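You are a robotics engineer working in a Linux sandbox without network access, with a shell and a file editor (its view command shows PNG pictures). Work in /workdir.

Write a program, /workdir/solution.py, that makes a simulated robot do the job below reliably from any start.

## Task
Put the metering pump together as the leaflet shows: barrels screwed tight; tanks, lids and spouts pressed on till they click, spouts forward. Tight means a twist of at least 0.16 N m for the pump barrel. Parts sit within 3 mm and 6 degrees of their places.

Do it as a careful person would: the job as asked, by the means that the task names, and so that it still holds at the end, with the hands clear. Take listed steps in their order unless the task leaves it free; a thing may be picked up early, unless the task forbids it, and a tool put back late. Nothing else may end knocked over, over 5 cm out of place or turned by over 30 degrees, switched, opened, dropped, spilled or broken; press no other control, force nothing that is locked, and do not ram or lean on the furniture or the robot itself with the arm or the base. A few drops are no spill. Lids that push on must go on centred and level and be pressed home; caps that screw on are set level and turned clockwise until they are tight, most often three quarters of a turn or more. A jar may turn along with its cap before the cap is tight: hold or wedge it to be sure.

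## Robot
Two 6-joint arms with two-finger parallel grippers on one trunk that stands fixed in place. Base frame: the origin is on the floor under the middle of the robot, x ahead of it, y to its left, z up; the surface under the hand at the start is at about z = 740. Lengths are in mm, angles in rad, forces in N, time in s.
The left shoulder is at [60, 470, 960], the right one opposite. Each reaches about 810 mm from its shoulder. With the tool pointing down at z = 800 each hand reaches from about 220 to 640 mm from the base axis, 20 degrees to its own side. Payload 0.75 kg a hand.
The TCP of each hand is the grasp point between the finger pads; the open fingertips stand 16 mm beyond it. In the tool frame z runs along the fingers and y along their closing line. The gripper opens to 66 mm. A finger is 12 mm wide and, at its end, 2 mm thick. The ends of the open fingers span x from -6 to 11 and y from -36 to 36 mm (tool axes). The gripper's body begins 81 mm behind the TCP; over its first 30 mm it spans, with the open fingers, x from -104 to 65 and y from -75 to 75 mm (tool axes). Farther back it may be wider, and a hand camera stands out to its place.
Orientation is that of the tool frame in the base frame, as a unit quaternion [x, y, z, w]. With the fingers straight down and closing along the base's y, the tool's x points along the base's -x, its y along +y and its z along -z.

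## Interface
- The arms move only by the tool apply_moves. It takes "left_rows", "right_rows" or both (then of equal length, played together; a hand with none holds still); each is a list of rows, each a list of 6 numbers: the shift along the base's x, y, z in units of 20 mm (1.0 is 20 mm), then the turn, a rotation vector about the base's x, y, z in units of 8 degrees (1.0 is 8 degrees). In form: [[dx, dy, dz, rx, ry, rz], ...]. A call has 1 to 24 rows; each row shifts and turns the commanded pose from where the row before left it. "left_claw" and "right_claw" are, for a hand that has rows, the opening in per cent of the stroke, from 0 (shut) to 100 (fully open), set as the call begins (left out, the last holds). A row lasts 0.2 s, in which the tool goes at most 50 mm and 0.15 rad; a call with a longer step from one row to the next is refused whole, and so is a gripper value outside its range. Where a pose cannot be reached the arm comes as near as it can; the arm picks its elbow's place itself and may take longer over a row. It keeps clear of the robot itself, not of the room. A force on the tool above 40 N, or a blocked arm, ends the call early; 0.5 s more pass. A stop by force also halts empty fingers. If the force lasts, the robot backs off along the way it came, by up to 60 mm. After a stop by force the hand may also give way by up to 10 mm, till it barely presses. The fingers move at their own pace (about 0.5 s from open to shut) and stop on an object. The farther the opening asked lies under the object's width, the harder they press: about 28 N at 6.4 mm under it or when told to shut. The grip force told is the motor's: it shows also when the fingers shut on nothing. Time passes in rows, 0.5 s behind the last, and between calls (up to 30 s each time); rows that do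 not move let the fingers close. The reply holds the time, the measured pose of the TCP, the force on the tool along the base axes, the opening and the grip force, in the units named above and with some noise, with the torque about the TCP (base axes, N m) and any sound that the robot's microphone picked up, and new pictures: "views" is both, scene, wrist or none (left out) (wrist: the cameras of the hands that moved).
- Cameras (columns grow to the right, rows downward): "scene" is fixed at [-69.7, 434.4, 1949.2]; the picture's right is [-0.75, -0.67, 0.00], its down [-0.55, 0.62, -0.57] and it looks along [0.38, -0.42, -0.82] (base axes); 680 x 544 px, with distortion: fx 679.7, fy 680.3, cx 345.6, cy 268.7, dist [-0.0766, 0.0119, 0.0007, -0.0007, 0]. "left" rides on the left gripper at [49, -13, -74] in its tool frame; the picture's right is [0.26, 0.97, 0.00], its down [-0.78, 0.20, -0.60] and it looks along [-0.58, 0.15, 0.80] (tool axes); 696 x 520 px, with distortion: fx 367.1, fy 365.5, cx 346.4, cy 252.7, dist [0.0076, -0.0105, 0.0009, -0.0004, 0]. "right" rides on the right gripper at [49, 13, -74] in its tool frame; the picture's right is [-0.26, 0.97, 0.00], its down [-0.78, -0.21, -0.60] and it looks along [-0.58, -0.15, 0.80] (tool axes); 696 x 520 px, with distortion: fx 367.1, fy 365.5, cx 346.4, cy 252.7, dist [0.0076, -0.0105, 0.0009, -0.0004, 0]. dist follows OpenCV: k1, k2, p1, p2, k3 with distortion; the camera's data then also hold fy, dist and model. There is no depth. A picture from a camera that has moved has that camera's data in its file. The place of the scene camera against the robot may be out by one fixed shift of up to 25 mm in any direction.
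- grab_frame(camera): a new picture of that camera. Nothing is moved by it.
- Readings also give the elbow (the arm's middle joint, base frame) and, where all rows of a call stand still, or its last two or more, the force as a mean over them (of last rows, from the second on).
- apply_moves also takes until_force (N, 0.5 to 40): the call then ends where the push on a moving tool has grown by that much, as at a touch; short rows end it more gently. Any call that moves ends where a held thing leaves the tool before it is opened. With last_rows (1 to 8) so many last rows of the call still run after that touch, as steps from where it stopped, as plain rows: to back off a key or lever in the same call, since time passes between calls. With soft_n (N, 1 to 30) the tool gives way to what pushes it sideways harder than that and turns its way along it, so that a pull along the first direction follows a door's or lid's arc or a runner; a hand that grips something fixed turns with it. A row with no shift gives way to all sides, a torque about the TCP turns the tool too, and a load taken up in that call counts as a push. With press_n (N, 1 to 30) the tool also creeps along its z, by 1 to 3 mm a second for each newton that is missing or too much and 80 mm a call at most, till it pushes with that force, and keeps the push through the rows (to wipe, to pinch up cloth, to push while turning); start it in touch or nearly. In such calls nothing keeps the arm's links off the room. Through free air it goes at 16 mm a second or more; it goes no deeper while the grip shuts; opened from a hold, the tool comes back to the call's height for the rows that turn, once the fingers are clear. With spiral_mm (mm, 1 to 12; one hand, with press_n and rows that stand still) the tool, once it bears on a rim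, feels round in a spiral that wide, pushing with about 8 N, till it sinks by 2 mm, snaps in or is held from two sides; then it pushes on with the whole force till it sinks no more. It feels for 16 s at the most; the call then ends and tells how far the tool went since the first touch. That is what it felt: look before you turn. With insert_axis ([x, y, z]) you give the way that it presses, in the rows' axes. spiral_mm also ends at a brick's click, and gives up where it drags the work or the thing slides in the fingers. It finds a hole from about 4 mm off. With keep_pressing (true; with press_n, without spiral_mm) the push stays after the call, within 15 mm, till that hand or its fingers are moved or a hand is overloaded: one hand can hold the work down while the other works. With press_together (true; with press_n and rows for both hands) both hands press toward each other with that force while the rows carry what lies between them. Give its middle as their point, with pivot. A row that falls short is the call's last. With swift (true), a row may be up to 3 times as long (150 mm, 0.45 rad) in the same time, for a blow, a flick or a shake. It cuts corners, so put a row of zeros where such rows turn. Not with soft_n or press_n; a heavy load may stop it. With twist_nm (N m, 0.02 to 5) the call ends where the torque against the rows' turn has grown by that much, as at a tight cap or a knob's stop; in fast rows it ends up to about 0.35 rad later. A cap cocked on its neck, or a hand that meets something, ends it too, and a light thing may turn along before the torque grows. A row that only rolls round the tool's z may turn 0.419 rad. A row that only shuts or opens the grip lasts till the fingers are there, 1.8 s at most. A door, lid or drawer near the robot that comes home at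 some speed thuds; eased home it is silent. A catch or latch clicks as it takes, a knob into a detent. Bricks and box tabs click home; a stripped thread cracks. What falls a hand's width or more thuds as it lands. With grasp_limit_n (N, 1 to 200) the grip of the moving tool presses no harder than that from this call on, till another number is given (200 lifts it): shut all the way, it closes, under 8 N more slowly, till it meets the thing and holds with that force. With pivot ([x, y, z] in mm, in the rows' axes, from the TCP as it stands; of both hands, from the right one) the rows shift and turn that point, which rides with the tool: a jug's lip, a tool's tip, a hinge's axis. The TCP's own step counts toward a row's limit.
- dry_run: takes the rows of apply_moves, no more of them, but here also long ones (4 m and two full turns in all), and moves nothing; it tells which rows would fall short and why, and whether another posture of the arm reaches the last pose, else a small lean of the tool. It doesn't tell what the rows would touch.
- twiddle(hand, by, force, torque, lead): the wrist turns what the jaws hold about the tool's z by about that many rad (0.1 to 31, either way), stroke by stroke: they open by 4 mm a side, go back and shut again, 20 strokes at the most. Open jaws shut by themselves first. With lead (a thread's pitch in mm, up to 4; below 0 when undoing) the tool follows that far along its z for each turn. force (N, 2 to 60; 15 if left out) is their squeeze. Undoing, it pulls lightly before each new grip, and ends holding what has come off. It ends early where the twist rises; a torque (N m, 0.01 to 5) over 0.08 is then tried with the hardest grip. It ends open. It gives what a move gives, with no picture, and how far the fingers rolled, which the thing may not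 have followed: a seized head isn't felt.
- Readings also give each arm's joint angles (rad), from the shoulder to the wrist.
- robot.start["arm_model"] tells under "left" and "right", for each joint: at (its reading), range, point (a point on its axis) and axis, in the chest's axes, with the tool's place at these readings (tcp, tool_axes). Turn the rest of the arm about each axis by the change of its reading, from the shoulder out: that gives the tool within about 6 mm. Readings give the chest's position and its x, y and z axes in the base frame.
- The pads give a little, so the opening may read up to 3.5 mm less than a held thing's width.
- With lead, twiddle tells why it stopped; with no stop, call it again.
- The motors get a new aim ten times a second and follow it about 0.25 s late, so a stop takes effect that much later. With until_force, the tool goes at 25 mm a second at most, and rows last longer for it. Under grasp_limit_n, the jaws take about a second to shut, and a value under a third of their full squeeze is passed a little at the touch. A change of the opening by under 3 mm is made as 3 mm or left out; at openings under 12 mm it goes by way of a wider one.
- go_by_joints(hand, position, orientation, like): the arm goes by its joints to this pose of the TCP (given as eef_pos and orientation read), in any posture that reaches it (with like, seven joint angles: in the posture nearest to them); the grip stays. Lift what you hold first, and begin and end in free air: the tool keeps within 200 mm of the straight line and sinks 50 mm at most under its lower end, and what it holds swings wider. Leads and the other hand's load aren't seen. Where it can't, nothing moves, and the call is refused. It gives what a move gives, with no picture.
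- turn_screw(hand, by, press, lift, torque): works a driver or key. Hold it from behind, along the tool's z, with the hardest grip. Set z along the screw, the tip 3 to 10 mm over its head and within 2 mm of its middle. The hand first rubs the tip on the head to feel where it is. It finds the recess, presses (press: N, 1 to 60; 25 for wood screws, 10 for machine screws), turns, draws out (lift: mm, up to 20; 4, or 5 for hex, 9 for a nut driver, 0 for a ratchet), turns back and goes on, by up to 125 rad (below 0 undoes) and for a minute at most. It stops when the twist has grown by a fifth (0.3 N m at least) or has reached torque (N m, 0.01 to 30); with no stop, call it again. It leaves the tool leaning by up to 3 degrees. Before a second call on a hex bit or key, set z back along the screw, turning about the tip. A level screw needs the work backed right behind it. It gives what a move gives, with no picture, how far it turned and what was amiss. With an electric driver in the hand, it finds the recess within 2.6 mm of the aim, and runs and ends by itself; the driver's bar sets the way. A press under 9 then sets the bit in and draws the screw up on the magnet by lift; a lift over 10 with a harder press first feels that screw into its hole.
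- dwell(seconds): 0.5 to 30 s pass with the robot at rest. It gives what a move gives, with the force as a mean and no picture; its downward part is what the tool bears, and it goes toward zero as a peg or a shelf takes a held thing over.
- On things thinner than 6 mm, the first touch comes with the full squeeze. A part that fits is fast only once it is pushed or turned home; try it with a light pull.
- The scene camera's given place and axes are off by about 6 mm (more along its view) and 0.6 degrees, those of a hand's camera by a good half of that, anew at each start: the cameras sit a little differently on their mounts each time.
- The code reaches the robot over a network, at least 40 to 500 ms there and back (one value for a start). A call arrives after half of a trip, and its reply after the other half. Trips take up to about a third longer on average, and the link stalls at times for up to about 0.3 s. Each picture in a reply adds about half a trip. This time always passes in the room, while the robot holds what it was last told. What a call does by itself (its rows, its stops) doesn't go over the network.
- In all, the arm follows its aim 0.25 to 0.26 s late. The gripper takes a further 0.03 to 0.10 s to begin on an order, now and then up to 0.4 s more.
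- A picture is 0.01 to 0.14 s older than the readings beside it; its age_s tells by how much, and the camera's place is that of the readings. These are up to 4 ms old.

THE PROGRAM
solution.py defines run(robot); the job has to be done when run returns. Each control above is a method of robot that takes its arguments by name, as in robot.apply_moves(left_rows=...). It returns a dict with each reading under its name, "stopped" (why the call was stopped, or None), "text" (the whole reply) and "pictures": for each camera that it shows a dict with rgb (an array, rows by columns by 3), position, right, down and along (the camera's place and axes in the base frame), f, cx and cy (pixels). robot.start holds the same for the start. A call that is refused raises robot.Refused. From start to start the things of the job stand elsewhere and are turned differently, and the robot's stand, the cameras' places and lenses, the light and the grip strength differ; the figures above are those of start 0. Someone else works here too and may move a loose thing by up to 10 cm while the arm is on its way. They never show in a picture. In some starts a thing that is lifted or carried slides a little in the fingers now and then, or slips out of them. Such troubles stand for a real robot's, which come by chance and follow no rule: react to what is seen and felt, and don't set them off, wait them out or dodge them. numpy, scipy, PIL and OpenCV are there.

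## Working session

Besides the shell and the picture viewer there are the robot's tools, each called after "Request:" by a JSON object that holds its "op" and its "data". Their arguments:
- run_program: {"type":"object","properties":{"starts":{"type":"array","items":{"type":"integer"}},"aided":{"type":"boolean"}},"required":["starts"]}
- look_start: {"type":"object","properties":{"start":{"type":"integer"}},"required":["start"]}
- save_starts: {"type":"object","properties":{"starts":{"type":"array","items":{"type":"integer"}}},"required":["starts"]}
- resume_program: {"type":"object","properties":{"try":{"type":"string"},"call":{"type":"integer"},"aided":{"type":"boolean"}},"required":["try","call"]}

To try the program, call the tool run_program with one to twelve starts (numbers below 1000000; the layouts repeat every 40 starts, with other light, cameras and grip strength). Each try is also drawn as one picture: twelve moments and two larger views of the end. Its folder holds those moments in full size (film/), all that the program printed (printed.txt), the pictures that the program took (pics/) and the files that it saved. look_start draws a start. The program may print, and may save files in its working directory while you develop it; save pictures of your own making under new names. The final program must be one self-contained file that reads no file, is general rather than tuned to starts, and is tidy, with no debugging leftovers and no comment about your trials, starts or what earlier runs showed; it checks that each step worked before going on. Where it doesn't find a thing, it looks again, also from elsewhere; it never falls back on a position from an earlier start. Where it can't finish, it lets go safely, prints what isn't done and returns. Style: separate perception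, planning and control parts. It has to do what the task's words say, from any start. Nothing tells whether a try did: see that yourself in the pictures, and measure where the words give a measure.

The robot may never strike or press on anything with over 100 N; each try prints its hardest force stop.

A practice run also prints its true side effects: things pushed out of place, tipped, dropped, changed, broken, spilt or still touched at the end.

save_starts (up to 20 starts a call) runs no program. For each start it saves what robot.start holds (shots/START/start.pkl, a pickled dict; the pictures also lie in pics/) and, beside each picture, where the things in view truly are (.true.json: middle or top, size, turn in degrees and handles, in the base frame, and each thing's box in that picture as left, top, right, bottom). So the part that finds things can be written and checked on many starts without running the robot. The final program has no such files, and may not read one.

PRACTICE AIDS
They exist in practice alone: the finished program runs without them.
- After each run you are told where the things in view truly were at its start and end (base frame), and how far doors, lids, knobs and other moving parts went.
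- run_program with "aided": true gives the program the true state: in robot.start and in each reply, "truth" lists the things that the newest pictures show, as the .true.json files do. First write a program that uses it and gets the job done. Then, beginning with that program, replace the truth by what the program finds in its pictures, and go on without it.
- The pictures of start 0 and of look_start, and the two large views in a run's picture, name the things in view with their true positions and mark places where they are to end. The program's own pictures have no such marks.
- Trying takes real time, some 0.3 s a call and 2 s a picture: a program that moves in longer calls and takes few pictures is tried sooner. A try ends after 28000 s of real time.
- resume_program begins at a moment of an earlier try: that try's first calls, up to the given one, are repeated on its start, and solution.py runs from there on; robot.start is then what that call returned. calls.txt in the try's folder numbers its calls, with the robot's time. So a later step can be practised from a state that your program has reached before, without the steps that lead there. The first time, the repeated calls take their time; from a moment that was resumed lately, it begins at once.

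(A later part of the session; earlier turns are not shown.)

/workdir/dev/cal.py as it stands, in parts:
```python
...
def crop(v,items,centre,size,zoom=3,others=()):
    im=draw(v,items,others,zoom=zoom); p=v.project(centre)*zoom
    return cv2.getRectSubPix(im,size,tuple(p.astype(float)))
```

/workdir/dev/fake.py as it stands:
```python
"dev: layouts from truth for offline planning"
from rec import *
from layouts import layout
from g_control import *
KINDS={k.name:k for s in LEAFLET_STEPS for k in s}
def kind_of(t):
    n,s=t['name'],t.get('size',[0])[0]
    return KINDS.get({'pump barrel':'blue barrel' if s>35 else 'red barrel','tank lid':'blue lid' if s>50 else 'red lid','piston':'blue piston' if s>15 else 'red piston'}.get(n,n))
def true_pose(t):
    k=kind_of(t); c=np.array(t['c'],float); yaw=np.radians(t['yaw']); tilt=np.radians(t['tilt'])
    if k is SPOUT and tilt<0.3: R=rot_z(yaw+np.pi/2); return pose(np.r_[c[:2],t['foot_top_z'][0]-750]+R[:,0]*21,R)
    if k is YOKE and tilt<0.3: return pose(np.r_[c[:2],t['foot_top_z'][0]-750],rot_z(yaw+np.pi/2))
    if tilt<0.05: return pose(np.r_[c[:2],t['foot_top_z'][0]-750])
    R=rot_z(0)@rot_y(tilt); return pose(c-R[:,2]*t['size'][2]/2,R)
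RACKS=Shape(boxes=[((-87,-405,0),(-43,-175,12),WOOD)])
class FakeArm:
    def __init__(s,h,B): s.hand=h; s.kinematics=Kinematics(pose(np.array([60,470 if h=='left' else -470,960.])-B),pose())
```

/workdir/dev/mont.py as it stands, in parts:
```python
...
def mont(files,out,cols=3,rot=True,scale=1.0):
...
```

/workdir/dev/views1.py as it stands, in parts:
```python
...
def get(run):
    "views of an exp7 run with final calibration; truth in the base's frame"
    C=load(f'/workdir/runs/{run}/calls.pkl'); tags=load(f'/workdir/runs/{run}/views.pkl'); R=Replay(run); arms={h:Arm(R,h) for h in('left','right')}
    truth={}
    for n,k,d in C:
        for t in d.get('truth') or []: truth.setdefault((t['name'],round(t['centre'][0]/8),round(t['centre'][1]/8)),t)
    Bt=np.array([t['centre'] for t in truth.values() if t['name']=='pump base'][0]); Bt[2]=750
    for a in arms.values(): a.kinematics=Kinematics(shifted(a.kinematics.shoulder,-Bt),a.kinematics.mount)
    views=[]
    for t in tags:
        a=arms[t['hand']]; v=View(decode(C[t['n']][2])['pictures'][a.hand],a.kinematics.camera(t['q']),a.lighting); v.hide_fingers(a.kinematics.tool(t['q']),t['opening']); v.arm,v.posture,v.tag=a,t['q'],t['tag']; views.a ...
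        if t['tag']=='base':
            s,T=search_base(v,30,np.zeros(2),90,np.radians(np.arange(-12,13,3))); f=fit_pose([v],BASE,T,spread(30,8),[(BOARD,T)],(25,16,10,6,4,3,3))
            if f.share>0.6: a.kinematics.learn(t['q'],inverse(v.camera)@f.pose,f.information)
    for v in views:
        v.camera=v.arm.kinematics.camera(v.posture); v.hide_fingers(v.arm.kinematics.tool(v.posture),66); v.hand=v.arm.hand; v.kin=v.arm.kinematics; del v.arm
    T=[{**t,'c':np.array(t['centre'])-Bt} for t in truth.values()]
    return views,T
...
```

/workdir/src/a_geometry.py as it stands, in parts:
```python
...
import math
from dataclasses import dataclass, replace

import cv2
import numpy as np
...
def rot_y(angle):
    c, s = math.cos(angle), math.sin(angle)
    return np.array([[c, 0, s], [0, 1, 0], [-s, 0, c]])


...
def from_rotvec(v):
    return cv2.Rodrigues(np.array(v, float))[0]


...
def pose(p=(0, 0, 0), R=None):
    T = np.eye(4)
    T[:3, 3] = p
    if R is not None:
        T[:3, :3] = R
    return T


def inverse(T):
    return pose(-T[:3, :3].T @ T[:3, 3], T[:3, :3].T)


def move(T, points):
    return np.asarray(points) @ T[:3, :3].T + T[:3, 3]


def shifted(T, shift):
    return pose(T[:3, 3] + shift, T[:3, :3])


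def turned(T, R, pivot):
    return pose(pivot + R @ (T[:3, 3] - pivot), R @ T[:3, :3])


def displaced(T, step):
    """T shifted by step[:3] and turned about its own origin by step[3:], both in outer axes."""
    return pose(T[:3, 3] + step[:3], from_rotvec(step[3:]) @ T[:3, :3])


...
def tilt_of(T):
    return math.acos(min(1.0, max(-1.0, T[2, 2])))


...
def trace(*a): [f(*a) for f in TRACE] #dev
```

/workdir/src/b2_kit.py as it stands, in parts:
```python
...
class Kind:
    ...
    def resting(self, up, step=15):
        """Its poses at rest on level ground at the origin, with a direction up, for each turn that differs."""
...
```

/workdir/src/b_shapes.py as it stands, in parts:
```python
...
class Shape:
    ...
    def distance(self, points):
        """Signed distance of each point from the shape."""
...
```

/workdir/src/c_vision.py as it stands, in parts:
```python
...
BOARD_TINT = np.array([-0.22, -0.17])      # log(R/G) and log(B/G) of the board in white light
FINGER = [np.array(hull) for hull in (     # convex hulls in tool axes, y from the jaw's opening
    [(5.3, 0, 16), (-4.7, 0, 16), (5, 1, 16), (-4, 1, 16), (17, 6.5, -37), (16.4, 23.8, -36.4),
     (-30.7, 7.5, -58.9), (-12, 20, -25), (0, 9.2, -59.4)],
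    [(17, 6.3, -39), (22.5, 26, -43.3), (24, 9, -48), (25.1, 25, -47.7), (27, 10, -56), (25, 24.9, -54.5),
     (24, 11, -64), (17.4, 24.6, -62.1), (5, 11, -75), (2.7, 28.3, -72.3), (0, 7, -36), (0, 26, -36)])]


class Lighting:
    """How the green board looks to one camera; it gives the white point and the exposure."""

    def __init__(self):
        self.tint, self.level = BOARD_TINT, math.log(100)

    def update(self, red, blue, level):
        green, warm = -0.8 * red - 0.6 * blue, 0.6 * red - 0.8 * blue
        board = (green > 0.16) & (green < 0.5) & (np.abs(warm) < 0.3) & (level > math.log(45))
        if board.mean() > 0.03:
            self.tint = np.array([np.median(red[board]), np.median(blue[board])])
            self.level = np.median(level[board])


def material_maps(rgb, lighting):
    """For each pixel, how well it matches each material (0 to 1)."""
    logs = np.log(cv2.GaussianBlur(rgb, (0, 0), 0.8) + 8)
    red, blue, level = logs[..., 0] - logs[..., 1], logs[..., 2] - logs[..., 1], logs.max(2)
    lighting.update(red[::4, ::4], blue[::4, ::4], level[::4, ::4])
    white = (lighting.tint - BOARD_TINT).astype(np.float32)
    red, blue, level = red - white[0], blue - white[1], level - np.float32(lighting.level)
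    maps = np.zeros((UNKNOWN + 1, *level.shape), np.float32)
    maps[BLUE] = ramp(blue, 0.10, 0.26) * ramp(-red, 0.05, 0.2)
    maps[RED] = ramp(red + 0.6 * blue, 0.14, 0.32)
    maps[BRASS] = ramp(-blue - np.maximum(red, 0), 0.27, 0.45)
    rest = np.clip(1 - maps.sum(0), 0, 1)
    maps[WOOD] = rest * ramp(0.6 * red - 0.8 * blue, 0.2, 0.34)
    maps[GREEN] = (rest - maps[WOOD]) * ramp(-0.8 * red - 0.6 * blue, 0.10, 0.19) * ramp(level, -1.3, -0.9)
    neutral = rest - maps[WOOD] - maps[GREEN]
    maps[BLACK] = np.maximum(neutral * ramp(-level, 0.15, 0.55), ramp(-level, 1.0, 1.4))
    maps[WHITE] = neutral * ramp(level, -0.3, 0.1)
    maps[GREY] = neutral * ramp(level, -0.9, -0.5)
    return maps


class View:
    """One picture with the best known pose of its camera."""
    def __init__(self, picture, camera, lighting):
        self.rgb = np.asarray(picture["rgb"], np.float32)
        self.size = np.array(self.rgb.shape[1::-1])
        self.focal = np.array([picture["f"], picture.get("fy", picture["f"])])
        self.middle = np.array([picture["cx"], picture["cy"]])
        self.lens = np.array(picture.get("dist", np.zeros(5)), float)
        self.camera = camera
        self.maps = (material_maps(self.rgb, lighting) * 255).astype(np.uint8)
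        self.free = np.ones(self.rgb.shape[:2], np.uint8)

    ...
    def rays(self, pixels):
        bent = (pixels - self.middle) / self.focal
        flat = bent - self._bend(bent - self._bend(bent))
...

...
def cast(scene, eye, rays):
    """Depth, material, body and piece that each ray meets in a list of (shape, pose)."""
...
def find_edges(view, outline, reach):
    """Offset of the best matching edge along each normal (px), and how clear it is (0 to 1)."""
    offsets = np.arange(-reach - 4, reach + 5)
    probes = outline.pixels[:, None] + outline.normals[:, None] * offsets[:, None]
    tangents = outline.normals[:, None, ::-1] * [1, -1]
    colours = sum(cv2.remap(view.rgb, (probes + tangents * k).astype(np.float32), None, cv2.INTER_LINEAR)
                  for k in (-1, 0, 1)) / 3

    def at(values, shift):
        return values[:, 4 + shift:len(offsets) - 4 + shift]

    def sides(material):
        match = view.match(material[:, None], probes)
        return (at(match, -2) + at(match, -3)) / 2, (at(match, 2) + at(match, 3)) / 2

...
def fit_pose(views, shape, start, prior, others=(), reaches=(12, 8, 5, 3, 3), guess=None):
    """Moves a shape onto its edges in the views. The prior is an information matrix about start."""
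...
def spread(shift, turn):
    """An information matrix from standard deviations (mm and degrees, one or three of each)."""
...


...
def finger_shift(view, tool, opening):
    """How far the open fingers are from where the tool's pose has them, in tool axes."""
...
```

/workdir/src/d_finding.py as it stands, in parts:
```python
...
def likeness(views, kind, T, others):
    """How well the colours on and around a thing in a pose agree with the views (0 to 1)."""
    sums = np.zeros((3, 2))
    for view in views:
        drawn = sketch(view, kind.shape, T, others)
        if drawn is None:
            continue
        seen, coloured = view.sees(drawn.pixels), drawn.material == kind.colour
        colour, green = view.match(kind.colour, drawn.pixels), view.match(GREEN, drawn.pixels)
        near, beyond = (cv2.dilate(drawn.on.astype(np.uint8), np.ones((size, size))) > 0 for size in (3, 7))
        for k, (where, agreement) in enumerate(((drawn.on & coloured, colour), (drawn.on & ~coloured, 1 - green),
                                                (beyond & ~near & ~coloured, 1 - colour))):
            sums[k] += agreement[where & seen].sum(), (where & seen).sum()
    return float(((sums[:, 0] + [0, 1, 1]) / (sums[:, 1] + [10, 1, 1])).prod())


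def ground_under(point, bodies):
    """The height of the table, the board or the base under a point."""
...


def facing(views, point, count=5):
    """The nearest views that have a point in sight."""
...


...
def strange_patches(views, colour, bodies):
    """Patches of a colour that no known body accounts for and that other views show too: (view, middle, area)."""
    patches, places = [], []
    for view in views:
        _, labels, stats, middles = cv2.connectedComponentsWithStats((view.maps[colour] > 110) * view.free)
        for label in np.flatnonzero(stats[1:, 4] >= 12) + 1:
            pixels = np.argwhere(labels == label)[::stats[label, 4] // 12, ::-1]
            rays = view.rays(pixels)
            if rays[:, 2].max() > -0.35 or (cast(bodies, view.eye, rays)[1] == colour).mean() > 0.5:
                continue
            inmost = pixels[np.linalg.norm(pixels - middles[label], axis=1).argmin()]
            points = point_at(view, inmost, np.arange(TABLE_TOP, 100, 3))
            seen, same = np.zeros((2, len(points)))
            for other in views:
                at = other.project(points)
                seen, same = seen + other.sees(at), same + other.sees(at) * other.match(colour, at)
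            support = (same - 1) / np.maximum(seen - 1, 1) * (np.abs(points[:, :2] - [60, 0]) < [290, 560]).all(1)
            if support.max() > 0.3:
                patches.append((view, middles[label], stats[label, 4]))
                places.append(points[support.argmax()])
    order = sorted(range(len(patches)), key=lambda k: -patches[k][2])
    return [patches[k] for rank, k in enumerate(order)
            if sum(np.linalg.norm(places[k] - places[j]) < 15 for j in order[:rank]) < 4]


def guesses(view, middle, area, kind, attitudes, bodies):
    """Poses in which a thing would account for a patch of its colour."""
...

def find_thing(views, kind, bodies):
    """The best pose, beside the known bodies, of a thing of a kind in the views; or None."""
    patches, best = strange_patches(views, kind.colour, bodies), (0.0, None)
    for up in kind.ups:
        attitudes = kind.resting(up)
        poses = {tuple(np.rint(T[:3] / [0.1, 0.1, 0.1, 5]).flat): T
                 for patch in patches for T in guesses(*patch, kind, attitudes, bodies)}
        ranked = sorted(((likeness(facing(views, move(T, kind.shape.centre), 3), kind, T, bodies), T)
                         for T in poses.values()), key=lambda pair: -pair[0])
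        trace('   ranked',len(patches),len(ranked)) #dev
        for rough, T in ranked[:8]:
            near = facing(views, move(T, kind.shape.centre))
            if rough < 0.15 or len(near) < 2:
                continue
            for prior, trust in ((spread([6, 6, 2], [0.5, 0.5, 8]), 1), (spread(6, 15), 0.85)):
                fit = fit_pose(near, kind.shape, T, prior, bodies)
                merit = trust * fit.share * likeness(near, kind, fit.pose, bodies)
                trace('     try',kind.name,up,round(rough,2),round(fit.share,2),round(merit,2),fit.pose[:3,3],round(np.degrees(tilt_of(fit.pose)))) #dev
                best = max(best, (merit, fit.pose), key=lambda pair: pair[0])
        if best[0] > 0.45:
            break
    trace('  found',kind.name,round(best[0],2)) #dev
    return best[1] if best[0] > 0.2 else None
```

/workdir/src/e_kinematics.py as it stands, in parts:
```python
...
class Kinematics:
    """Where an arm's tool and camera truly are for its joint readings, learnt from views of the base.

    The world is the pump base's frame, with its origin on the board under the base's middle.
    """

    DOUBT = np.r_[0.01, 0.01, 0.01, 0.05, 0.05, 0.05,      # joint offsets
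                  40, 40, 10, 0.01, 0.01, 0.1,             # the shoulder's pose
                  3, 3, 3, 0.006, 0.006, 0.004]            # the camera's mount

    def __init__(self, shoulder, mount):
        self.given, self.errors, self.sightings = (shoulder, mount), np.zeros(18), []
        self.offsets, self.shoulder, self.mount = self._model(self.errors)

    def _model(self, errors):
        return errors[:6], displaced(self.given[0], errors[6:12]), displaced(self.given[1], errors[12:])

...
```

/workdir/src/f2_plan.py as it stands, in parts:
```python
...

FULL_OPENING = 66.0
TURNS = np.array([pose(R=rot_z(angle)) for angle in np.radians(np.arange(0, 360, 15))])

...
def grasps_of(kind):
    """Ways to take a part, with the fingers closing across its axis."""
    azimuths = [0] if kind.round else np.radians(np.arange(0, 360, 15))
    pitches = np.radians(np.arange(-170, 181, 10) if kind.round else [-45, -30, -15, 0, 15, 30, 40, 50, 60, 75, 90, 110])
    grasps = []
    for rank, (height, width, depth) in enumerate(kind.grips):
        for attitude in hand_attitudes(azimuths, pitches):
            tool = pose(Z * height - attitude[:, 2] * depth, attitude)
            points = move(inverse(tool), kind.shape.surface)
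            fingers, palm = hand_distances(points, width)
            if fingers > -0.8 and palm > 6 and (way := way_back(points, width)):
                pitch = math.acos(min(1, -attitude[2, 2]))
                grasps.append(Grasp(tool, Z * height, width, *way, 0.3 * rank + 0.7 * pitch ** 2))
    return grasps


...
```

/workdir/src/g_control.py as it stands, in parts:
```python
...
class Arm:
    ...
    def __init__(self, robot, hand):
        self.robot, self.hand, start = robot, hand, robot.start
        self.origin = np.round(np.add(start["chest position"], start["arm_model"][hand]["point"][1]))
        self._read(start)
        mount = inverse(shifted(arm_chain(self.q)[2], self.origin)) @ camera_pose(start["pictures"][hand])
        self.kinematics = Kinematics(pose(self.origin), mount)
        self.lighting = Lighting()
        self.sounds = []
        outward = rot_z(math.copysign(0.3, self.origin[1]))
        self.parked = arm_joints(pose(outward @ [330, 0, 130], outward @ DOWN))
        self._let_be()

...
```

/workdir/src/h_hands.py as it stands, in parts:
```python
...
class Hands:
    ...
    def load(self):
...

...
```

```bash
cd /workdir/src; python - <<'E'
s=open('c_vision.py').read()
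a=s.index('FINGER = ['); b=s.index('class Lighting')
s=s[:a]+'''FINGER = [np.array(hull) for hull in (     # convex hulls in tool axes, y from the jaw's opening
    [(8.3, 0, 16), (-1.7, 0, 16), (8, 1, 16), (-1, 1, 16), (20, 6.5, -37), (19.4, 23.8, -36.4),
     (-27.7, 7.5, -58.9), (-9, 20, -25), (3, 9.2, -59.4)],
    [(20, 6.3, -39), (25.5, 26, -43.3), (27, 9, -48), (28.1, 25, -47.7), (30, 10, -56), (28, 24.9, -54.5),
     (27, 11, -64), (20.4, 24.6, -62.1), (8, 11, -75), (5.7, 28.3, -72.3), (3, 7, -36), (3, 26, -36)])]


'''+s[b:]
s=s.replace('self.rgb = np.asarray(picture["rgb"], np.float32)','self.rgb = np.ascontiguousarray(picture["rgb"], np.uint8)')
s=s.replace("cv2.GaussianBlur(rgb, (0, 0), 0.8)","cv2.GaussianBlur(rgb.astype(np.float32), (0, 0), 0.8)")
s=s.replace("""    colours = sum(cv2.remap(view.rgb, (probes + tangents * k).astype(np.float32), None, cv2.INTER_LINEAR)
                  for k in (-1, 0, 1)) / 3""","""    colours = np.mean([cv2.remap(view.rgb, (probes + tangents * k).astype(np.float32), None, cv2.INTER_LINEAR)
                       for k in (-1, 0, 1)], 0, np.float32)""")
open('c_vision.py','w').write(s)
s=open('e_kinematics.py').read()
s=s.replace("3, 3, 3, 0.006, 0.006, 0.004]            # the camera's mount","0.7, 0.4, 0.7, 0.006, 0.006, 0.004]      # the camera's mount")
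s=s.replace("displaced(self.given[1], errors[12:])","displaced(pose(), errors[12:]) @ self.given[1]")
open('e_kinematics.py','w').write(s)
s=open('g_control.py').read()
s=s.replace("""        self.kinematics = Kinematics(pose(self.origin), mount)
        self.lighting = Lighting()
""","""        self.lighting = Lighting()
        shift = finger_shift(View(start["pictures"][hand], mount, self.lighting), pose(), self.opening)
        self.kinematics = Kinematics(pose(self.origin), shifted(mount, -shift))
""")
open('g_control.py','w').write(s)
s=open('f2_plan.py').read()
s=s.replace("tool = pose(Z * height - attitude[:, 2] * depth, attitude)","tool = pose(Z * height - attitude @ [PAD_MIDDLE, 0, depth], attitude)").replace("FULL_OPENING = 66.0\n","FULL_OPENING, PAD_MIDDLE = 66.0, 2.5\n")
open('f2_plan.py','w').write(s)
E
cd ../dev; rm /tmp/s*.pkl; sed -i "s/    for t in tags:/    for t in tags:\n        if t['tag'] not in('base','survey'): continue/" views1.py; (timeout 500 python -u t_find.py 5 > /tmp/o5 &  timeout 500 python -u t_find.py 4 -v > /tmp/o4; wait); cat /tmp/o5; grep -v "try" /tmp/o4 | cut -c1-120 | head -80; grep -E "try (spout|strainer|red lid)" /tmp/o4 | awk 'NR%2==1' | head -70
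```

```text
===== 5 24
leaflet 0.62 [372.49 -85.27] 2 [(array([329., -87., 123.]), 2.0)] 5.4
resin tank 0.5 [172.69 212.99  47.6 ] err [-1.31 -0.01  0.6 ] tilt 0 0 2.9s
hardener tank 0.65 [  13.51 -328.61   47.26] err [-0.49  0.39  0.26] tilt 0 0 1.7s
blue lid 0.7 [177.1  329.44   8.78] err [-0.9  -0.56 -0.22] tilt 0 0 1.8s
red lid 0.87 [ 156.36 -354.48    9.46] err [-0.64  0.52  0.46] tilt 0 0 1.9s
blue barrel 0.83 [ 30.65 176.72  29.19] err [-0.35 -0.28  0.19] tilt 0 0 1.7s
red barrel 0.83 [  -3.43 -254.71   29.35] err [-0.43  0.29  0.35] tilt 0 0 2.3s
rack 0.54 [-196.4    73.36   -4.14] 4.8s
blue piston 0.47 [187.93 220.83   8.59] err [252.93 420.83 -36.41] tilt 90 0 12.1s
red piston 0.35 [ -65.75 -259.68   45.54] err [-0.75  0.32  0.54] tilt 0 0 18.4s
yoke 0.56 [ 65.72 300.15  18.4 ] err [-1.28 -0.85 -1.6 ] tilt 0 0 yaw -180 36.4s
spout 0.27 [-61.1   44.71  10.67] err [ -17.1  -185.29  -24.33] tilt 90 0 yaw 42 31.9s
spout 0.35 [-60.65  43.62  11.22] err [ -16.65 -186.38  -23.78] tilt 89 0 yaw 44 32.7s
strainer 0.3 [  71.9  -383.47   16.17] err [-0.1   0.53 -0.83] tilt 0 0 5.2s
strainer 0.15 NONE 3.2
peg 0.52 [-51.5  368.93   6.3 ] 2.2s
peg 0.46 [-50.52 299.71   5.57] 2.1s
peg 0.25 [-67.97 -20.52  33.98] 2.0s
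===== 4 24
leaflet 0.58 [418.48   8.65] -1 [(array([374.,  10., 123.]), -2.0)] 5.9
   ranked 68 38
  found resin tank 0.7
[-35.08 172.93  47.45] err [-0.08 -0.07  0.45] tilt 0 0 2.1s
   ranked 79 32
  found hardener tank 0.75
[ 180.52 -163.23   46.82] err [ 0.52 -0.23 -0.18] tilt 0 0 2.9s
   ranked 60 11
  found blue lid 0.72
[121.85 245.99   9.05] err [-0.15 -0.01  0.05] tilt 0 0 1.9s
   ranked 70 11
  found red lid 0.52
[ 214.01 -299.55   -1.92] err [ 0.01 -0.55 -7.92] tilt 0 27 2.6s
   ranked 48 9
   ranked 48 152
  found blue barrel 0.85
[250.42 191.81   6.81] err [-0.58 -0.19 -0.19] tilt 90 92 5.0s
   ranked 63 5
  found red barrel 0.86
[ 128.26 -302.45   27.56] err [ 0.26 -0.45 -1.44] tilt 0 0 1.4s
   ranked 64 393
  found rack 0.6
[ -65.55 -290.07    6.06] 4.7s
   ranked 38 48
   ranked 38 1241
  found blue piston 0.43
[ -64.95 -199.56   45.7 ] err [0.05 0.44 0.7 ] tilt 0 0 13.0s
   ranked 55 75
   ranked 55 2060
  found red piston 0.33
[ 304.71 -103.53   31.63] err [369.71 156.47 -13.37] tilt 5 0 20.1s
   ranked 196 3835
  found yoke 0.59
[ 93.32 380.8   17.56] err [-0.68 -0.2  -2.44] tilt 1 0 yaw 0 36.3s
   ranked 181 983
   ranked 181 996
   ranked 181 998
  found spout 0.36
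[-39.63 392.95  34.42] err [-0.63 -1.05 -0.58] tilt 0 0 yaw 0 36.5s
   ranked 177 924
   ranked 177 949
   ranked 177 948
  found spout 0.35
[-61.33  -0.19  16.32] err [ -66.33 -245.19  -18.68] tilt 90 0 yaw -98 35.4s
   ranked 16 16
   ranked 16 403
   ranked 16 14
  found strainer 0.21
[ 159.07 -356.51   15.05] err [ 0.07 -0.51 -1.95] tilt 180 0 5.3s
   ranked 12 13
   ranked 12 276
   ranked 12 11
  found strainer 0.17
NONE 4.5
   ranked 55 15
  found peg 0.64
[-51.81 369.29   5.79] 1.7s
   ranked 52 14
  found peg 0.58
[-52.66 299.34   6.82] 1.7s
   ranked 50 13
  found peg 0.17
NONE 1.6
     try red lid [0. 0. 1.] 0.88 0.67 0.52 [ 214.1  -299.54  -11.49] 0
     try red lid [0. 0. 1.] 0.87 0.67 0.52 [ 214.   -299.55  -11.42] 0
     try red lid [0. 0. 1.] 0.72 0.56 0.42 [ 213.23 -299.68   -4.7 ] 0
     try red lid [0. 0. 1.] 0.63 0.56 0.42 [ 213.21 -299.63   -4.67] 0
     try red lid [0. 0. 1.] 0.6 0.16 0.1 [ 133.17 -297.44    0.23] 0
     try red lid [0. 0. 1.] 0.53 0.15 0.09 [ 137.21 -302.68   -0.38] 0
     try red lid [0. 0. 1.] 0.49 0.14 0.08 [ 138.21 -297.39   -0.2 ] 0
     try red lid [0. 0. 1.] 0.35 0.14 0.04 [ 40.25 -23.59  30.64] 0
     try spout [0. 0. 1.] 0.59 0.1 0.06 [ 45.37 -85.16   4.17] 0
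     try spout [0. 0. 1.] 0.56 0.12 0.04 [ 45.93 -92.53   4.33] 0
     try spout [0. 0. 1.] 0.51 0.07 0.03 [ 53.87 -82.37   6.97] 0
     try spout [0. 0. 1.] 0.46 0.66 0.36 [-20.23 386.54   0.19] 0
     try spout [0. 0. 1.] 0.45 0.1 0.05 [ 43.86 -86.35   5.82] 0
     try spout [0. 0. 1.] 0.41 0.14 0.07 [-90.69  12.43   6.85] 0
     try spout [0. 0. 1.] 0.41 0.11 0.03 [-90.9   14.05   5.98] 0
     try spout [0. 0. 1.] 0.41 0.03 0.01 [ 45.44 -84.35   6.49] 0
     try spout [0. 1. 0.] 0.76 0.14 0.09 [ 56.72 -87.17  16.07] 90
     try spout [0. 1. 0.] 0.75 0.13 0.09 [ 56.64 -87.79  15.95] 90
     try spout [0. 1. 0.] 0.62 0.13 0.07 [ 60.69 -80.09  15.36] 90
     try spout [0. 1. 0.] 0.51 0.55 0.35 [-95.44  20.43  16.29] 90
     try spout [0. 1. 0.] 0.49 0.15 0.09 [-88.34  -1.5   16.25] 90
     try spout [0. 1. 0.] 0.45 0.24 0.11 [-20.07 376.8    9.05] 90
     try spout [0. 1. 0.] 0.45 0.22 0.11 [-19.61 376.8    9.24] 90
     try spout [0. 1. 0.] 0.42 0.19 0.13 [-89.05  -1.52  15.51] 90
     try spout [-0. -1. -0.] 0.7 0.1 0.06 [ 44.11 -89.36  16.44] 90
     try spout [-0. -1. -0.] 0.69 0.15 0.1 [ 57.05 -92.03  16.25] 90
     try spout [-0. -1. -0.] 0.69 0.1 0.07 [ 41.7  -91.89  16.13] 90
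     try spout [-0. -1. -0.] 0.68 0.15 0.1 [ 46.97 -95.08  15.97] 90
     try spout [-0. -1. -0.] 0.68 0.15 0.09 [ 51.24 -94.02  16.1 ] 90
     try spout [-0. -1. -0.] 0.67 0.1 0.06 [ 57.87 -91.    16.53] 90
     try spout [-0. -1. -0.] 0.6 0.35 0.24 [-86.94  23.32  15.51] 90
     try spout [-0. -1. -0.] 0.6 0.17 0.1 [-85.61  28.48  16.13] 90
     try spout [0. 0. 1.] 0.59 0.1 0.06 [ 45.37 -85.16   4.17] 0
     try spout [0. 0. 1.] 0.56 0.12 0.04 [ 45.93 -92.53   4.33] 0
     try spout [0. 0. 1.] 0.51 0.07 0.03 [ 53.87 -82.37   6.97] 0
     try spout [0. 0. 1.] 0.45 0.1 0.05 [ 43.86 -86.35   5.82] 0
     try spout [0. 0. 1.] 0.41 0.14 0.07 [-90.69  12.43   6.85] 0
     try spout [0. 0. 1.] 0.41 0.11 0.03 [-90.9   14.05   5.98] 0
     try spout [0. 0. 1.] 0.41 0.03 0.01 [ 45.44 -84.35   6.49] 0
     try spout [0. 0. 1.] 0.4 0.17 0.08 [-91.    14.64   5.57] 0
     try spout [0. 1. 0.] 0.76 0.14 0.09 [ 56.72 -87.17  16.07] 90
     try spout [0. 1. 0.] 0.75 0.13 0.09 [ 56.64 -87.79  15.95] 90
     try spout [0. 1. 0.] 0.62 0.13 0.07 [ 60.69 -80.09  15.36] 90
     try spout [0. 1. 0.] 0.51 0.55 0.35 [-95.44  20.43  16.29] 90
     try spout [0. 1. 0.] 0.49 0.15 0.09 [-88.34  -1.5   16.25] 90
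     try spout [0. 1. 0.] 0.42 0.19 0.13 [-89.05  -1.52  15.51] 90
     try spout [0. 1. 0.] 0.39 0.14 0.08 [-95.38   2.61  16.52] 90
     try spout [0. 1. 0.] 0.38 0.26 0.15 [-90.72  11.6   15.3 ] 90
     try spout [-0. -1. -0.] 0.7 0.1 0.06 [ 44.11 -89.36  16.44] 90
     try spout [-0. -1. -0.] 0.69 0.15 0.1 [ 57.05 -92.03  16.25] 90
     try spout [-0. -1. -0.] 0.69 0.1 0.07 [ 41.7  -91.89  16.13] 90
     try spout [-0. -1. -0.] 0.68 0.15 0.1 [ 46.97 -95.08  15.97] 90
     try spout [-0. -1. -0.] 0.68 0.15 0.09 [ 51.24 -94.02  16.1 ] 90
     try spout [-0. -1. -0.] 0.67 0.1 0.06 [ 57.87 -91.    16.53] 90
     try spout [-0. -1. -0.] 0.6 0.35 0.24 [-86.94  23.32  15.51] 90
     try spout [-0. -1. -0.] 0.6 0.17 0.1 [-85.61  28.48  16.13] 90
     try strainer [0. 0. 1.] 0.29 0.65 0.15 [ 159.06 -356.47   -0.64] 0
     try strainer [0. 0. 1.] 0.26 0.63 0.11 [ 120.2  -365.35   -0.88] 0
     try strainer [0. 0. 1.] 0.22 0.63 0.11 [ 120.06 -365.31   -0.74] 0
     try strainer [1. 0. 0.] 0.23 0.27 0.05 [ 153.64 -354.05    5.74] 90
     try strainer [1. 0. 0.] 0.2 0.25 0.04 [ 153.71 -353.81    5.6 ] 90
     try strainer [1. 0. 0.] 0.2 0.27 0.06 [ 153.48 -354.17    5.82] 90
     try strainer [1. 0. 0.] 0.19 0.29 0.05 [ 183.15 -366.75    5.  ] 90
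     try strainer [1. 0. 0.] 0.19 0.3 0.06 [ 183.63 -365.51    5.29] 90
     try strainer [1. 0. 0.] 0.19 0.3 0.06 [ 183.65 -365.42    5.26] 90
     try strainer [1. 0. 0.] 0.19 0.28 0.04 [ 116.49 -366.25    5.28] 90
     try strainer [1. 0. 0.] 0.18 0.32 0.06 [ 181.95 -366.12    6.  ] 90
     try strainer [-0. -0. -1.] 0.23 0.45 0.16 [ 119.8 -365.2   31.6] 180
     try strainer [-0. -0. -1.] 0.2 0.49 0.21 [ 159.06 -356.49   31.35] 180
     try strainer [-0. -0. -1.] 0.2 0.27 0.05 [ 123.09 -365.74   34.48] 180
```

```bash
cd /workdir/src; python - <<'E'
s=open('d_finding.py').read()
s=s.replace("""    return float(((sums[:, 0] + [0, 1, 1]) / (sums[:, 1] + [10, 1, 1])).prod())
""","""    colour, rest, around = (sums[:, 0] + [0, 1, 1]) / (sums[:, 1] + [10, 1, 1])
    return colour * (0.4 + 0.6 * rest) * around
""")
s=s.replace('''    """Patches of a colour that no known body accounts for and that other views show too: (view, middle, area)."""
    patches, places = [], []
''','''    """Patches of a colour that show against the ground, in more than one view: (view, middle, area)."""
    patches, places = [], []
    plain = np.array([shape in (BOARD, TABLE, RACK.shape) for shape, _ in bodies] + [False])
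''')
s=s.replace('''            if rays[:, 2].max() > -0.35 or (cast(bodies, view.eye, rays)[1] == colour).mean() > 0.5:
                continue
''','''            depth, material, body, _ = cast(bodies, view.eye, rays)
            on_plate = (material == GREY) & (np.abs(view.eye[2] + depth * rays[:, 2] - PLATE_TOP) < 2)
            if rays[:, 2].max() > -0.35 or ((plain[body] | on_plate) & (material != colour)).mean() < 0.5:
                continue
''')
a=s.index('def find_thing(')
s=s[:a]+'''def has_room(kind, T, bodies):
    """Whether a thing in a pose is clear of the known bodies; the wooden ones are fixed on the board."""
    if kind.colour == WOOD and abs(ground_under(T[:3, 3], bodies)) > 1:
        return False
    points = move(T, kind.shape.surface[::7])
    return all(shape.distance(move(inverse(at), points)).min() > -4 for shape, at in bodies
               if shape not in (BOARD, TABLE, RACK.shape)
               and np.linalg.norm(move(at, shape.centre) - points[0]) < shape.bound + 2 * kind.shape.bound)


def examine(views, kind, T, bodies, level):
    """Fits a thing from a rough pose, kept level or free to tilt; gives the fit's merit and its pose."""
    near = facing(views, move(T, kind.shape.centre))
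    if len(near) < 2:
        return 0.0, T
    fit = fit_pose(near, kind.shape, T, spread([6, 6, 2], [0.5, 0.5, 8]) if level else spread(6, 15), bodies)
    merit = fit.share * math.sqrt(likeness(near, kind, fit.pose, bodies)) * has_room(kind, fit.pose, bodies)
    trace('     try',kind.name,round(fit.share,2),round(merit,2),fit.pose[:3,3],round(np.degrees(tilt_of(fit.pose)))) #dev
    return merit * (1 if level else 0.88), fit.pose


def find_thing(views, kind, bodies):
    """The best pose, beside the known bodies, of a thing of a kind in the views; or None."""
    patches, found = strange_patches(views, kind.colour, bodies), [(0.0, None)]
    for up in kind.ups:
        attitudes, tried = kind.resting(up), []
        poses = {tuple(np.rint(T[:3] / [0.1, 0.1, 0.1, 5]).flat): T
                 for patch in patches for T in guesses(*patch, kind, attitudes, bodies)}
        ranked = [(likeness(facing(views, move(T, kind.shape.centre), 3), kind, T, bodies), T)
                  for T in poses.values() if has_room(kind, T, bodies)]
        trace('   ranked',len(patches),len(ranked)) #dev
        for rough, T in sorted(ranked, key=itemgetter(0), reverse=True):
            if rough > 0.12 and len(tried) < 12 and sum(np.linalg.norm(T[:3, 3] - at) < 25 for at in tried) < 4:
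                tried.append(T[:3, 3])
                found.append(examine(views, kind, T, bodies, True))
        merit, T = max(found, key=itemgetter(0))
        if 0.15 < merit < 0.65 and kind.colour != WOOD:
            found += [examine(views, kind, turned(T, from_rotvec(0.3 * axis), move(T, kind.shape.centre)), bodies, False)
                      for axis in (0 * Z, X, -X, Y, -Y)]
        if merit > 0.4:
            break
    merit, T = max(found, key=itemgetter(0))
    trace('  found',kind.name,round(merit,2)) #dev
    return T if merit > 0.28 else None
'''
open('d_finding.py','w').write(s)
s=open('a_geometry.py').read()
s=s.replace("from dataclasses import dataclass, replace\n","from dataclasses import dataclass, replace\nfrom operator import itemgetter\n")
open('a_geometry.py','w').write(s)
E
cd ../dev; export OMP_NUM_THREADS=1 OPENBLAS_NUM_THREADS=1; (timeout 550 python -u t_find.py 5 6 10 > /tmp/o5 &  timeout 550 python -u t_find.py 4 13 8 > /tmp/o4; wait); cat /tmp/o5 /tmp/o4
```

```text
===== 5 24
leaflet 0.62 [372.49 -85.27] 2 [(array([329., -87., 123.]), 2.0)] 4.9
resin tank 0.59 [172.69 212.99  47.6 ] err [-1.31 -0.01  0.6 ] tilt 0 0 1.9s
hardener tank 0.73 [  13.51 -328.61   47.26] err [-0.49  0.39  0.26] tilt 0 0 1.6s
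blue lid 0.71 [177.1  329.44   8.78] err [-0.9  -0.56 -0.22] tilt 0 0 1.0s
red lid 0.88 [ 156.36 -354.48    9.46] err [-0.64  0.52  0.46] tilt 0 0 1.1s
blue barrel 0.85 [ 30.65 176.72  29.19] err [-0.35 -0.28  0.19] tilt 0 0 0.7s
red barrel 0.83 [  -3.52 -254.72   29.38] err [-0.52  0.28  0.38] tilt 0 0 1.0s
rack 0.7 [ -65.92 -289.7     5.59] 3.3s
blue piston 0.45 [ -65.32 -200.01   45.62] err [-0.32 -0.01  0.62] tilt 0 0 1.3s
red piston 0.53 [ -65.74 -259.65   45.45] err [-0.74  0.35  0.45] tilt 0 0 1.9s
yoke 0.77 [ 65.72 300.15  18.4 ] err [-1.28 -0.85 -1.6 ] tilt 0 0 yaw -180 15.7s
spout 0.56 [-43.39 230.04  33.7 ] err [ 0.61  0.04 -1.3 ] tilt 0 0 yaw 0 6.4s
spout 0.46 [-39.7  380.35  34.11] err [-0.7  -0.65 -0.89] tilt 0 0 yaw 0 5.3s
strainer 0.57 [  71.9  -383.47   16.17] err [-0.1   0.53 -0.83] tilt 0 0 0.9s
strainer 0.41 [   9.76 -216.93   16.44] err [-0.24  0.07 -0.56] tilt 0 0 1.0s
peg 0.59 [-51.5  368.93   6.3 ] 1.0s
peg 0.59 [-50.45 299.69   5.12] 0.9s
peg 0.11 NONE 0.8
===== 6 24
leaflet 0.62 [400.88  34.85] 4 [(array([357.,  32., 123.]), 4.0)] 5.1
resin tank 0.71 [125.19 198.04  46.62] err [ 1.19  0.04 -0.38] tilt 0 0 1.2s
hardener tank 0.62 [ 168.6  -361.2    45.54] err [-0.4  -0.2  -1.46] tilt 0 0 2.0s
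blue lid 0.7 [ 24.95 341.95  10.12] err [ 0.95 -0.05  1.12] tilt 0 0 1.0s
red lid 0.85 [  30.78 -274.58   10.4 ] err [-1.22  0.42  1.4 ] tilt 0 0 1.5s
blue barrel 0.8 [-60.1  198.05  28.19] err [ 0.9   0.05 -0.81] tilt 1 0 0.8s
red barrel 0.83 [  66.35 -394.78   27.47] err [-0.65  0.22 -1.53] tilt 0 0 0.8s
rack 0.66 [ -66.12 -289.53    5.38] 3.1s
blue piston 0.46 [ -64.97 -199.61   45.51] err [0.03 0.39 0.51] tilt 0 0 1.3s
red piston 0.54 [ -64.97 -259.31   45.12] err [0.03 0.69 0.12] tilt 0 0 1.7s
yoke 0.74 [192.28 371.45  17.59] err [ 1.28  0.45 -2.41] tilt 0 0 yaw 0 13.0s
spout 0.57 [-11.02 268.48  33.33] err [ 0.98  0.48 -1.67] tilt 0 0 yaw 1 5.1s
spout 0.54 [-75.8  351.01  34.78] err [ 1.2   0.01 -0.22] tilt 0 0 yaw -1 4.4s
strainer 0.43 [ 163.09 -183.84   17.5 ] err [-0.91  0.16  0.5 ] tilt 0 0 1.1s
strainer 0.24 NONE 2.5
peg 0.66 [-49.6  370.33   5.37] 0.9s
peg 0.59 [-49.42 300.94   5.52] 0.8s
peg 0.0 NONE 0.8
===== 10 13
leaflet 0.14 [370.96 -61.46] 3 [(array([371., -84., 123.]), 1.0)] 2.5
resin tank 0.15 NONE 3.3
hardener tank 0.23 NONE 4.4
blue lid 0.37 [140.64 342.11   3.57] err [-15.36   2.11  -5.43] tilt 0 0 5.2s
red lid 0.38 [ 17.06 -18.54  49.96] err [-37.94 145.46  40.96] tilt 90 0 5.5s
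blue barrel 0.42 [-110.15  184.93   27.16] err [-29.15   7.93  -1.84] tilt 0 0 1.0s
red barrel 0.32 [ 222.88 -154.8     6.31] err [-22.12  12.2    1.31] tilt 90 92 5.0s
rack 0.0 NONE 0.3
blue piston 0.07 NONE 3.2
red piston 0.04 NONE 0.4
yoke 0.29 [ 15.12 304.38  25.08] err [-26.88   4.38   5.08] tilt 0 0 yaw 1 16.6s
spout 0.19 NONE 9.8
spout 0.19 NONE 9.7
strainer 0.31 [ -22.04 -365.58   16.47] err [-8.04 -0.58 -0.53] tilt 0 0 1.9s
strainer 0.24 NONE 1.7
peg 0.0 NONE 0.2
peg 0.0 NONE 0.4
peg 0.0 NONE 0.2
===== 4 24
leaflet 0.58 [418.48   8.65] -1 [(array([374.,  10., 123.]), -2.0)] 5.2
resin tank 0.8 [-35.08 172.93  47.45] err [-0.08 -0.07  0.45] tilt 0 0 1.4s
hardener tank 0.81 [ 180.52 -163.23   46.82] err [ 0.52 -0.23 -0.18] tilt 0 0 1.9s
blue lid 0.73 [121.85 245.99   9.05] err [-0.15 -0.01  0.05] tilt 0 0 1.1s
red lid 0.59 [ 214.01 -299.55   -1.92] err [ 0.01 -0.55 -7.92] tilt 0 27 1.8s
blue barrel 0.88 [250.42 191.81   6.81] err [-0.58 -0.19 -0.19] tilt 90 92 3.1s
red barrel 0.89 [ 128.26 -302.45   27.56] err [ 0.26 -0.45 -1.44] tilt 0 0 1.0s
rack 0.67 [ -65.55 -290.07    6.06] 2.4s
blue piston 0.55 [ -64.91 -199.61   45.63] err [0.09 0.39 0.63] tilt 0 0 1.9s
red piston 0.57 [ -64.85 -259.54   44.65] err [ 0.15  0.46 -0.35] tilt 0 0 1.5s
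yoke 0.76 [ 93.33 380.8   17.55] err [-0.67 -0.2  -2.45] tilt 1 0 yaw 0 13.0s
spout 0.52 [-39.63 392.95  34.42] err [-0.63 -1.05 -0.58] tilt 0 0 yaw 0 6.6s
spout 0.51 [  3.92 244.72  33.69] err [-1.08 -0.28 -1.31] tilt 0 0 yaw 0 5.6s
strainer 0.46 [ 159.09 -356.47   15.66] err [ 0.09 -0.47 -1.34] tilt 0 0 0.8s
strainer 0.44 [ 120.07 -365.29   15.56] err [ 0.07 -0.29 -1.44] tilt 0 0 0.9s
peg 0.72 [-51.81 369.29   5.79] 0.8s
peg 0.67 [-51.87 299.58   5.97] 0.7s
peg 0.14 NONE 0.6
===== 13 13
leaflet 0.19 [433.93 111.37] 16 [(array([366., 100., 123.]), 3.0)] 3.0
resin tank 0.18 NONE 7.4
hardener tank 0.17 NONE 3.5
blue lid 0.27 NONE 6.2
red lid 0.32 [ 36.02 -50.98  52.03] err [-107.98   79.02   43.03] tilt 121 0 4.2s
blue barrel 0.32 [ 50.89 174.2   32.78] err [ -4.11 -20.8    3.78] tilt 5 0 5.8s
red barrel 0.23 NONE 3.2
rack 0.0 NONE 0.5
blue piston 0.12 NONE 8.5
red piston 0.13 NONE 1.6
yoke 0.18 NONE 33.2
spout 0.12 NONE 20.4
spout 0.12 NONE 20.7
strainer 0.34 [ -23.86 -243.73   16.58] err [ 10.14 -54.73  -0.42] tilt 0 0 4.8s
strainer 0.32 [ 108.47 -255.58   16.4 ] err [ 17.47 -47.58  -0.6 ] tilt 0 0 4.7s
peg 0.07 NONE 0.4
peg 0.07 NONE 0.4
peg 0.07 NONE 0.4
===== 8 12
leaflet 0.38 [394.36  35.92] 6 [(array([376.,  31., 123.]), 5.0)] 2.3
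resin tank 0.69 [-42.6  203.    47.53] err [-0.6  -0.    0.53] tilt 0 0 0.8s
hardener tank 0.65 [  23.62 -257.63   48.03] err [-0.38  1.37  1.03] tilt 0 0 0.8s
blue lid 0.72 [ 18.72 296.94   8.23] err [-0.28 -0.06 -0.77] tilt 0 0 0.7s
red lid 0.34 [ 183.81 -252.65    8.12] err [187.81  83.35  -0.88] tilt 98 0 3.2s
blue barrel 0.82 [139.68 196.96  27.5 ] err [-0.32 -0.04 -1.5 ] tilt 0 0 0.6s
red barrel 0.64 [ 192.27 -259.12   26.98] err [ 5.27 -6.12 -2.02] tilt 17 0 2.8s
rack 0.47 [ -64.3  -257.41    4.72] 1.3s
blue piston 0.54 [ -64.38 -200.96   45.15] err [ 0.62 -0.96  0.15] tilt 0 0 1.0s
red piston 0.55 [ -64.31 -261.28   44.96] err [ 0.69 -1.28 -0.04] tilt 0 0 0.8s
yoke 0.74 [146.97 393.68  18.94] err [-2.03 -0.32 -1.06] tilt 0 0 yaw 0 7.4s
spout 0.62 [160.13 283.6   33.01] err [-22.87  16.6   -1.99] tilt 0 0 yaw 82 2.7s
spout 0.5 [  8.2  376.73  34.71] err [-0.8  -1.27 -0.29] tilt 0 0 yaw -1 1.7s
strainer 0.52 [   0.95 -190.32   17.03] err [-0.05  0.68  0.03] tilt 0 0 0.5s
strainer 0.0 NONE 0.1
peg 0.59 [-51.91 368.85   5.27] 0.4s
peg 0.57 [-52.04 299.43   5.7 ] 0.4s
peg 0.0 NONE 0.3
```

```bash
cd /workdir/dev; cat > /tmp/a.py <<'E'
import sys; sys.path.insert(0,'/workdir/dev')
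from cal import *
TRACE.append(print); ims=[]
for k,kind,c in ((4,KINDS['red lid'],[214,-299,6.]),(6,STRAINER,[224,-211,-4.])):
    views,T=pickle.load(open(f'/tmp/s{k}.pkl','rb')); c=np.array(c); print([t for t in T if np.linalg.norm(t['c']-c)<5])
    bodies=[(BASE,pose()),(BOARD,pose()),(TABLE,pose())]
    for t in T:
        if kind_of(t) and np.linalg.norm(t['c']-c)>5 and t['tilt']<3: bodies.append((kind_of(t).shape,true_pose(t)))
    if k==4:
        S=turned(pose(c-Z*9.5),rot_y(0.47),c); m,P=examine(views,kind,S,bodies,False)
    else: P=find_thing(views,kind,bodies); S=pose(c-X*16,rot_y(np.pi/2)); m,P=examine(views,kind,S,bodies,True)
    for v in facing(views,c,5): ims.append(crop(v,[(kind.shape,P)],c,(360,360),4,bodies))
mont(ims,'/tmp/m.png',5,True,1)
E
python /tmp/a.py | tail -42
```

```text
[{'name': 'tank lid', 'centre': [649.0, -199.0, 756.0], 'size': [46.0, 46.0, 19.0], 'yaw': 131.0, 'tilt': 27, 'foot_top_z': [733.0, 779.0], 'c': array([ 214., -299.,    6.])}]
     try red lid 0.88 0.85 [ 209.79 -299.46   -3.74] 27
[{'name': 'strainer', 'centre': [709.0, -261.0, 746.0], 'size': [12.0, 12.0, 34.0], 'yaw': 91.0, 'tilt': 90, 'foot_top_z': [739.0, 753.0], 'c': array([ 224., -211.,   -4.])}]
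   ranked 4 7
     try strainer 0.21 0.11 [ 211.61 -211.31   -1.36] 0
     try strainer 0.21 0.11 [ 211.49 -211.25   -1.37] 0
     try strainer 0.2 0.07 [ 195.13 -211.51   -0.08] 0
   ranked 4 119
     try strainer 0.43 0.26 [ 206.9  -204.05    5.06] 90
     try strainer 0.21 0.12 [ 201.27 -206.24    6.84] 90
     try strainer 0.23 0.13 [ 202.35 -205.1     6.1 ] 90
     try strainer 0.41 0.24 [ 205.26 -203.88    5.56] 90
     try strainer 0.25 0.14 [ 221.85 -236.37    4.38] 90
     try strainer 0.22 0.11 [ 229.04 -230.72    4.07] 90
     try strainer 0.22 0.11 [ 229.1  -230.86    3.96] 90
     try strainer 0.27 0.15 [ 223.06 -236.32    3.96] 90
     try strainer 0.29 0.15 [ 239.84 -210.05    4.48] 90
     try strainer 0.25 0.12 [ 237.   -202.24    5.77] 90
     try strainer 0.3 0.15 [ 239.79 -209.85    4.5 ] 90
     try strainer 0.27 0.13 [ 238.31 -203.14    5.16] 90
     try strainer 0.34 0.21 [ 208.11 -204.26    3.1 ] 89
     try strainer 0.3 0.18 [ 207.83 -204.35    4.24] 95
     try strainer 0.39 0.26 [ 215.27 -205.94   -2.87] 80
     try strainer 0.42 0.26 [ 208.37 -204.37    2.73] 90
     try strainer 0.37 0.23 [ 208.35 -204.34    3.  ] 90
   ranked 4 4
     try strainer 0.17 0.06 [ 196.9  -211.72   33.19] 180
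     try strainer 0.34 0.21 [ 208.11 -204.26    3.1 ] 89
     try strainer 0.3 0.18 [ 207.83 -204.35    4.24] 95
     try strainer 0.39 0.26 [ 215.27 -205.94   -2.87] 80
     try strainer 0.42 0.26 [ 208.37 -204.37    2.73] 90
     try strainer 0.37 0.23 [ 208.35 -204.34    3.  ] 90
  found strainer 0.26
     try strainer 0.69 0.5 [ 206.33 -211.68   -3.22] 90
```

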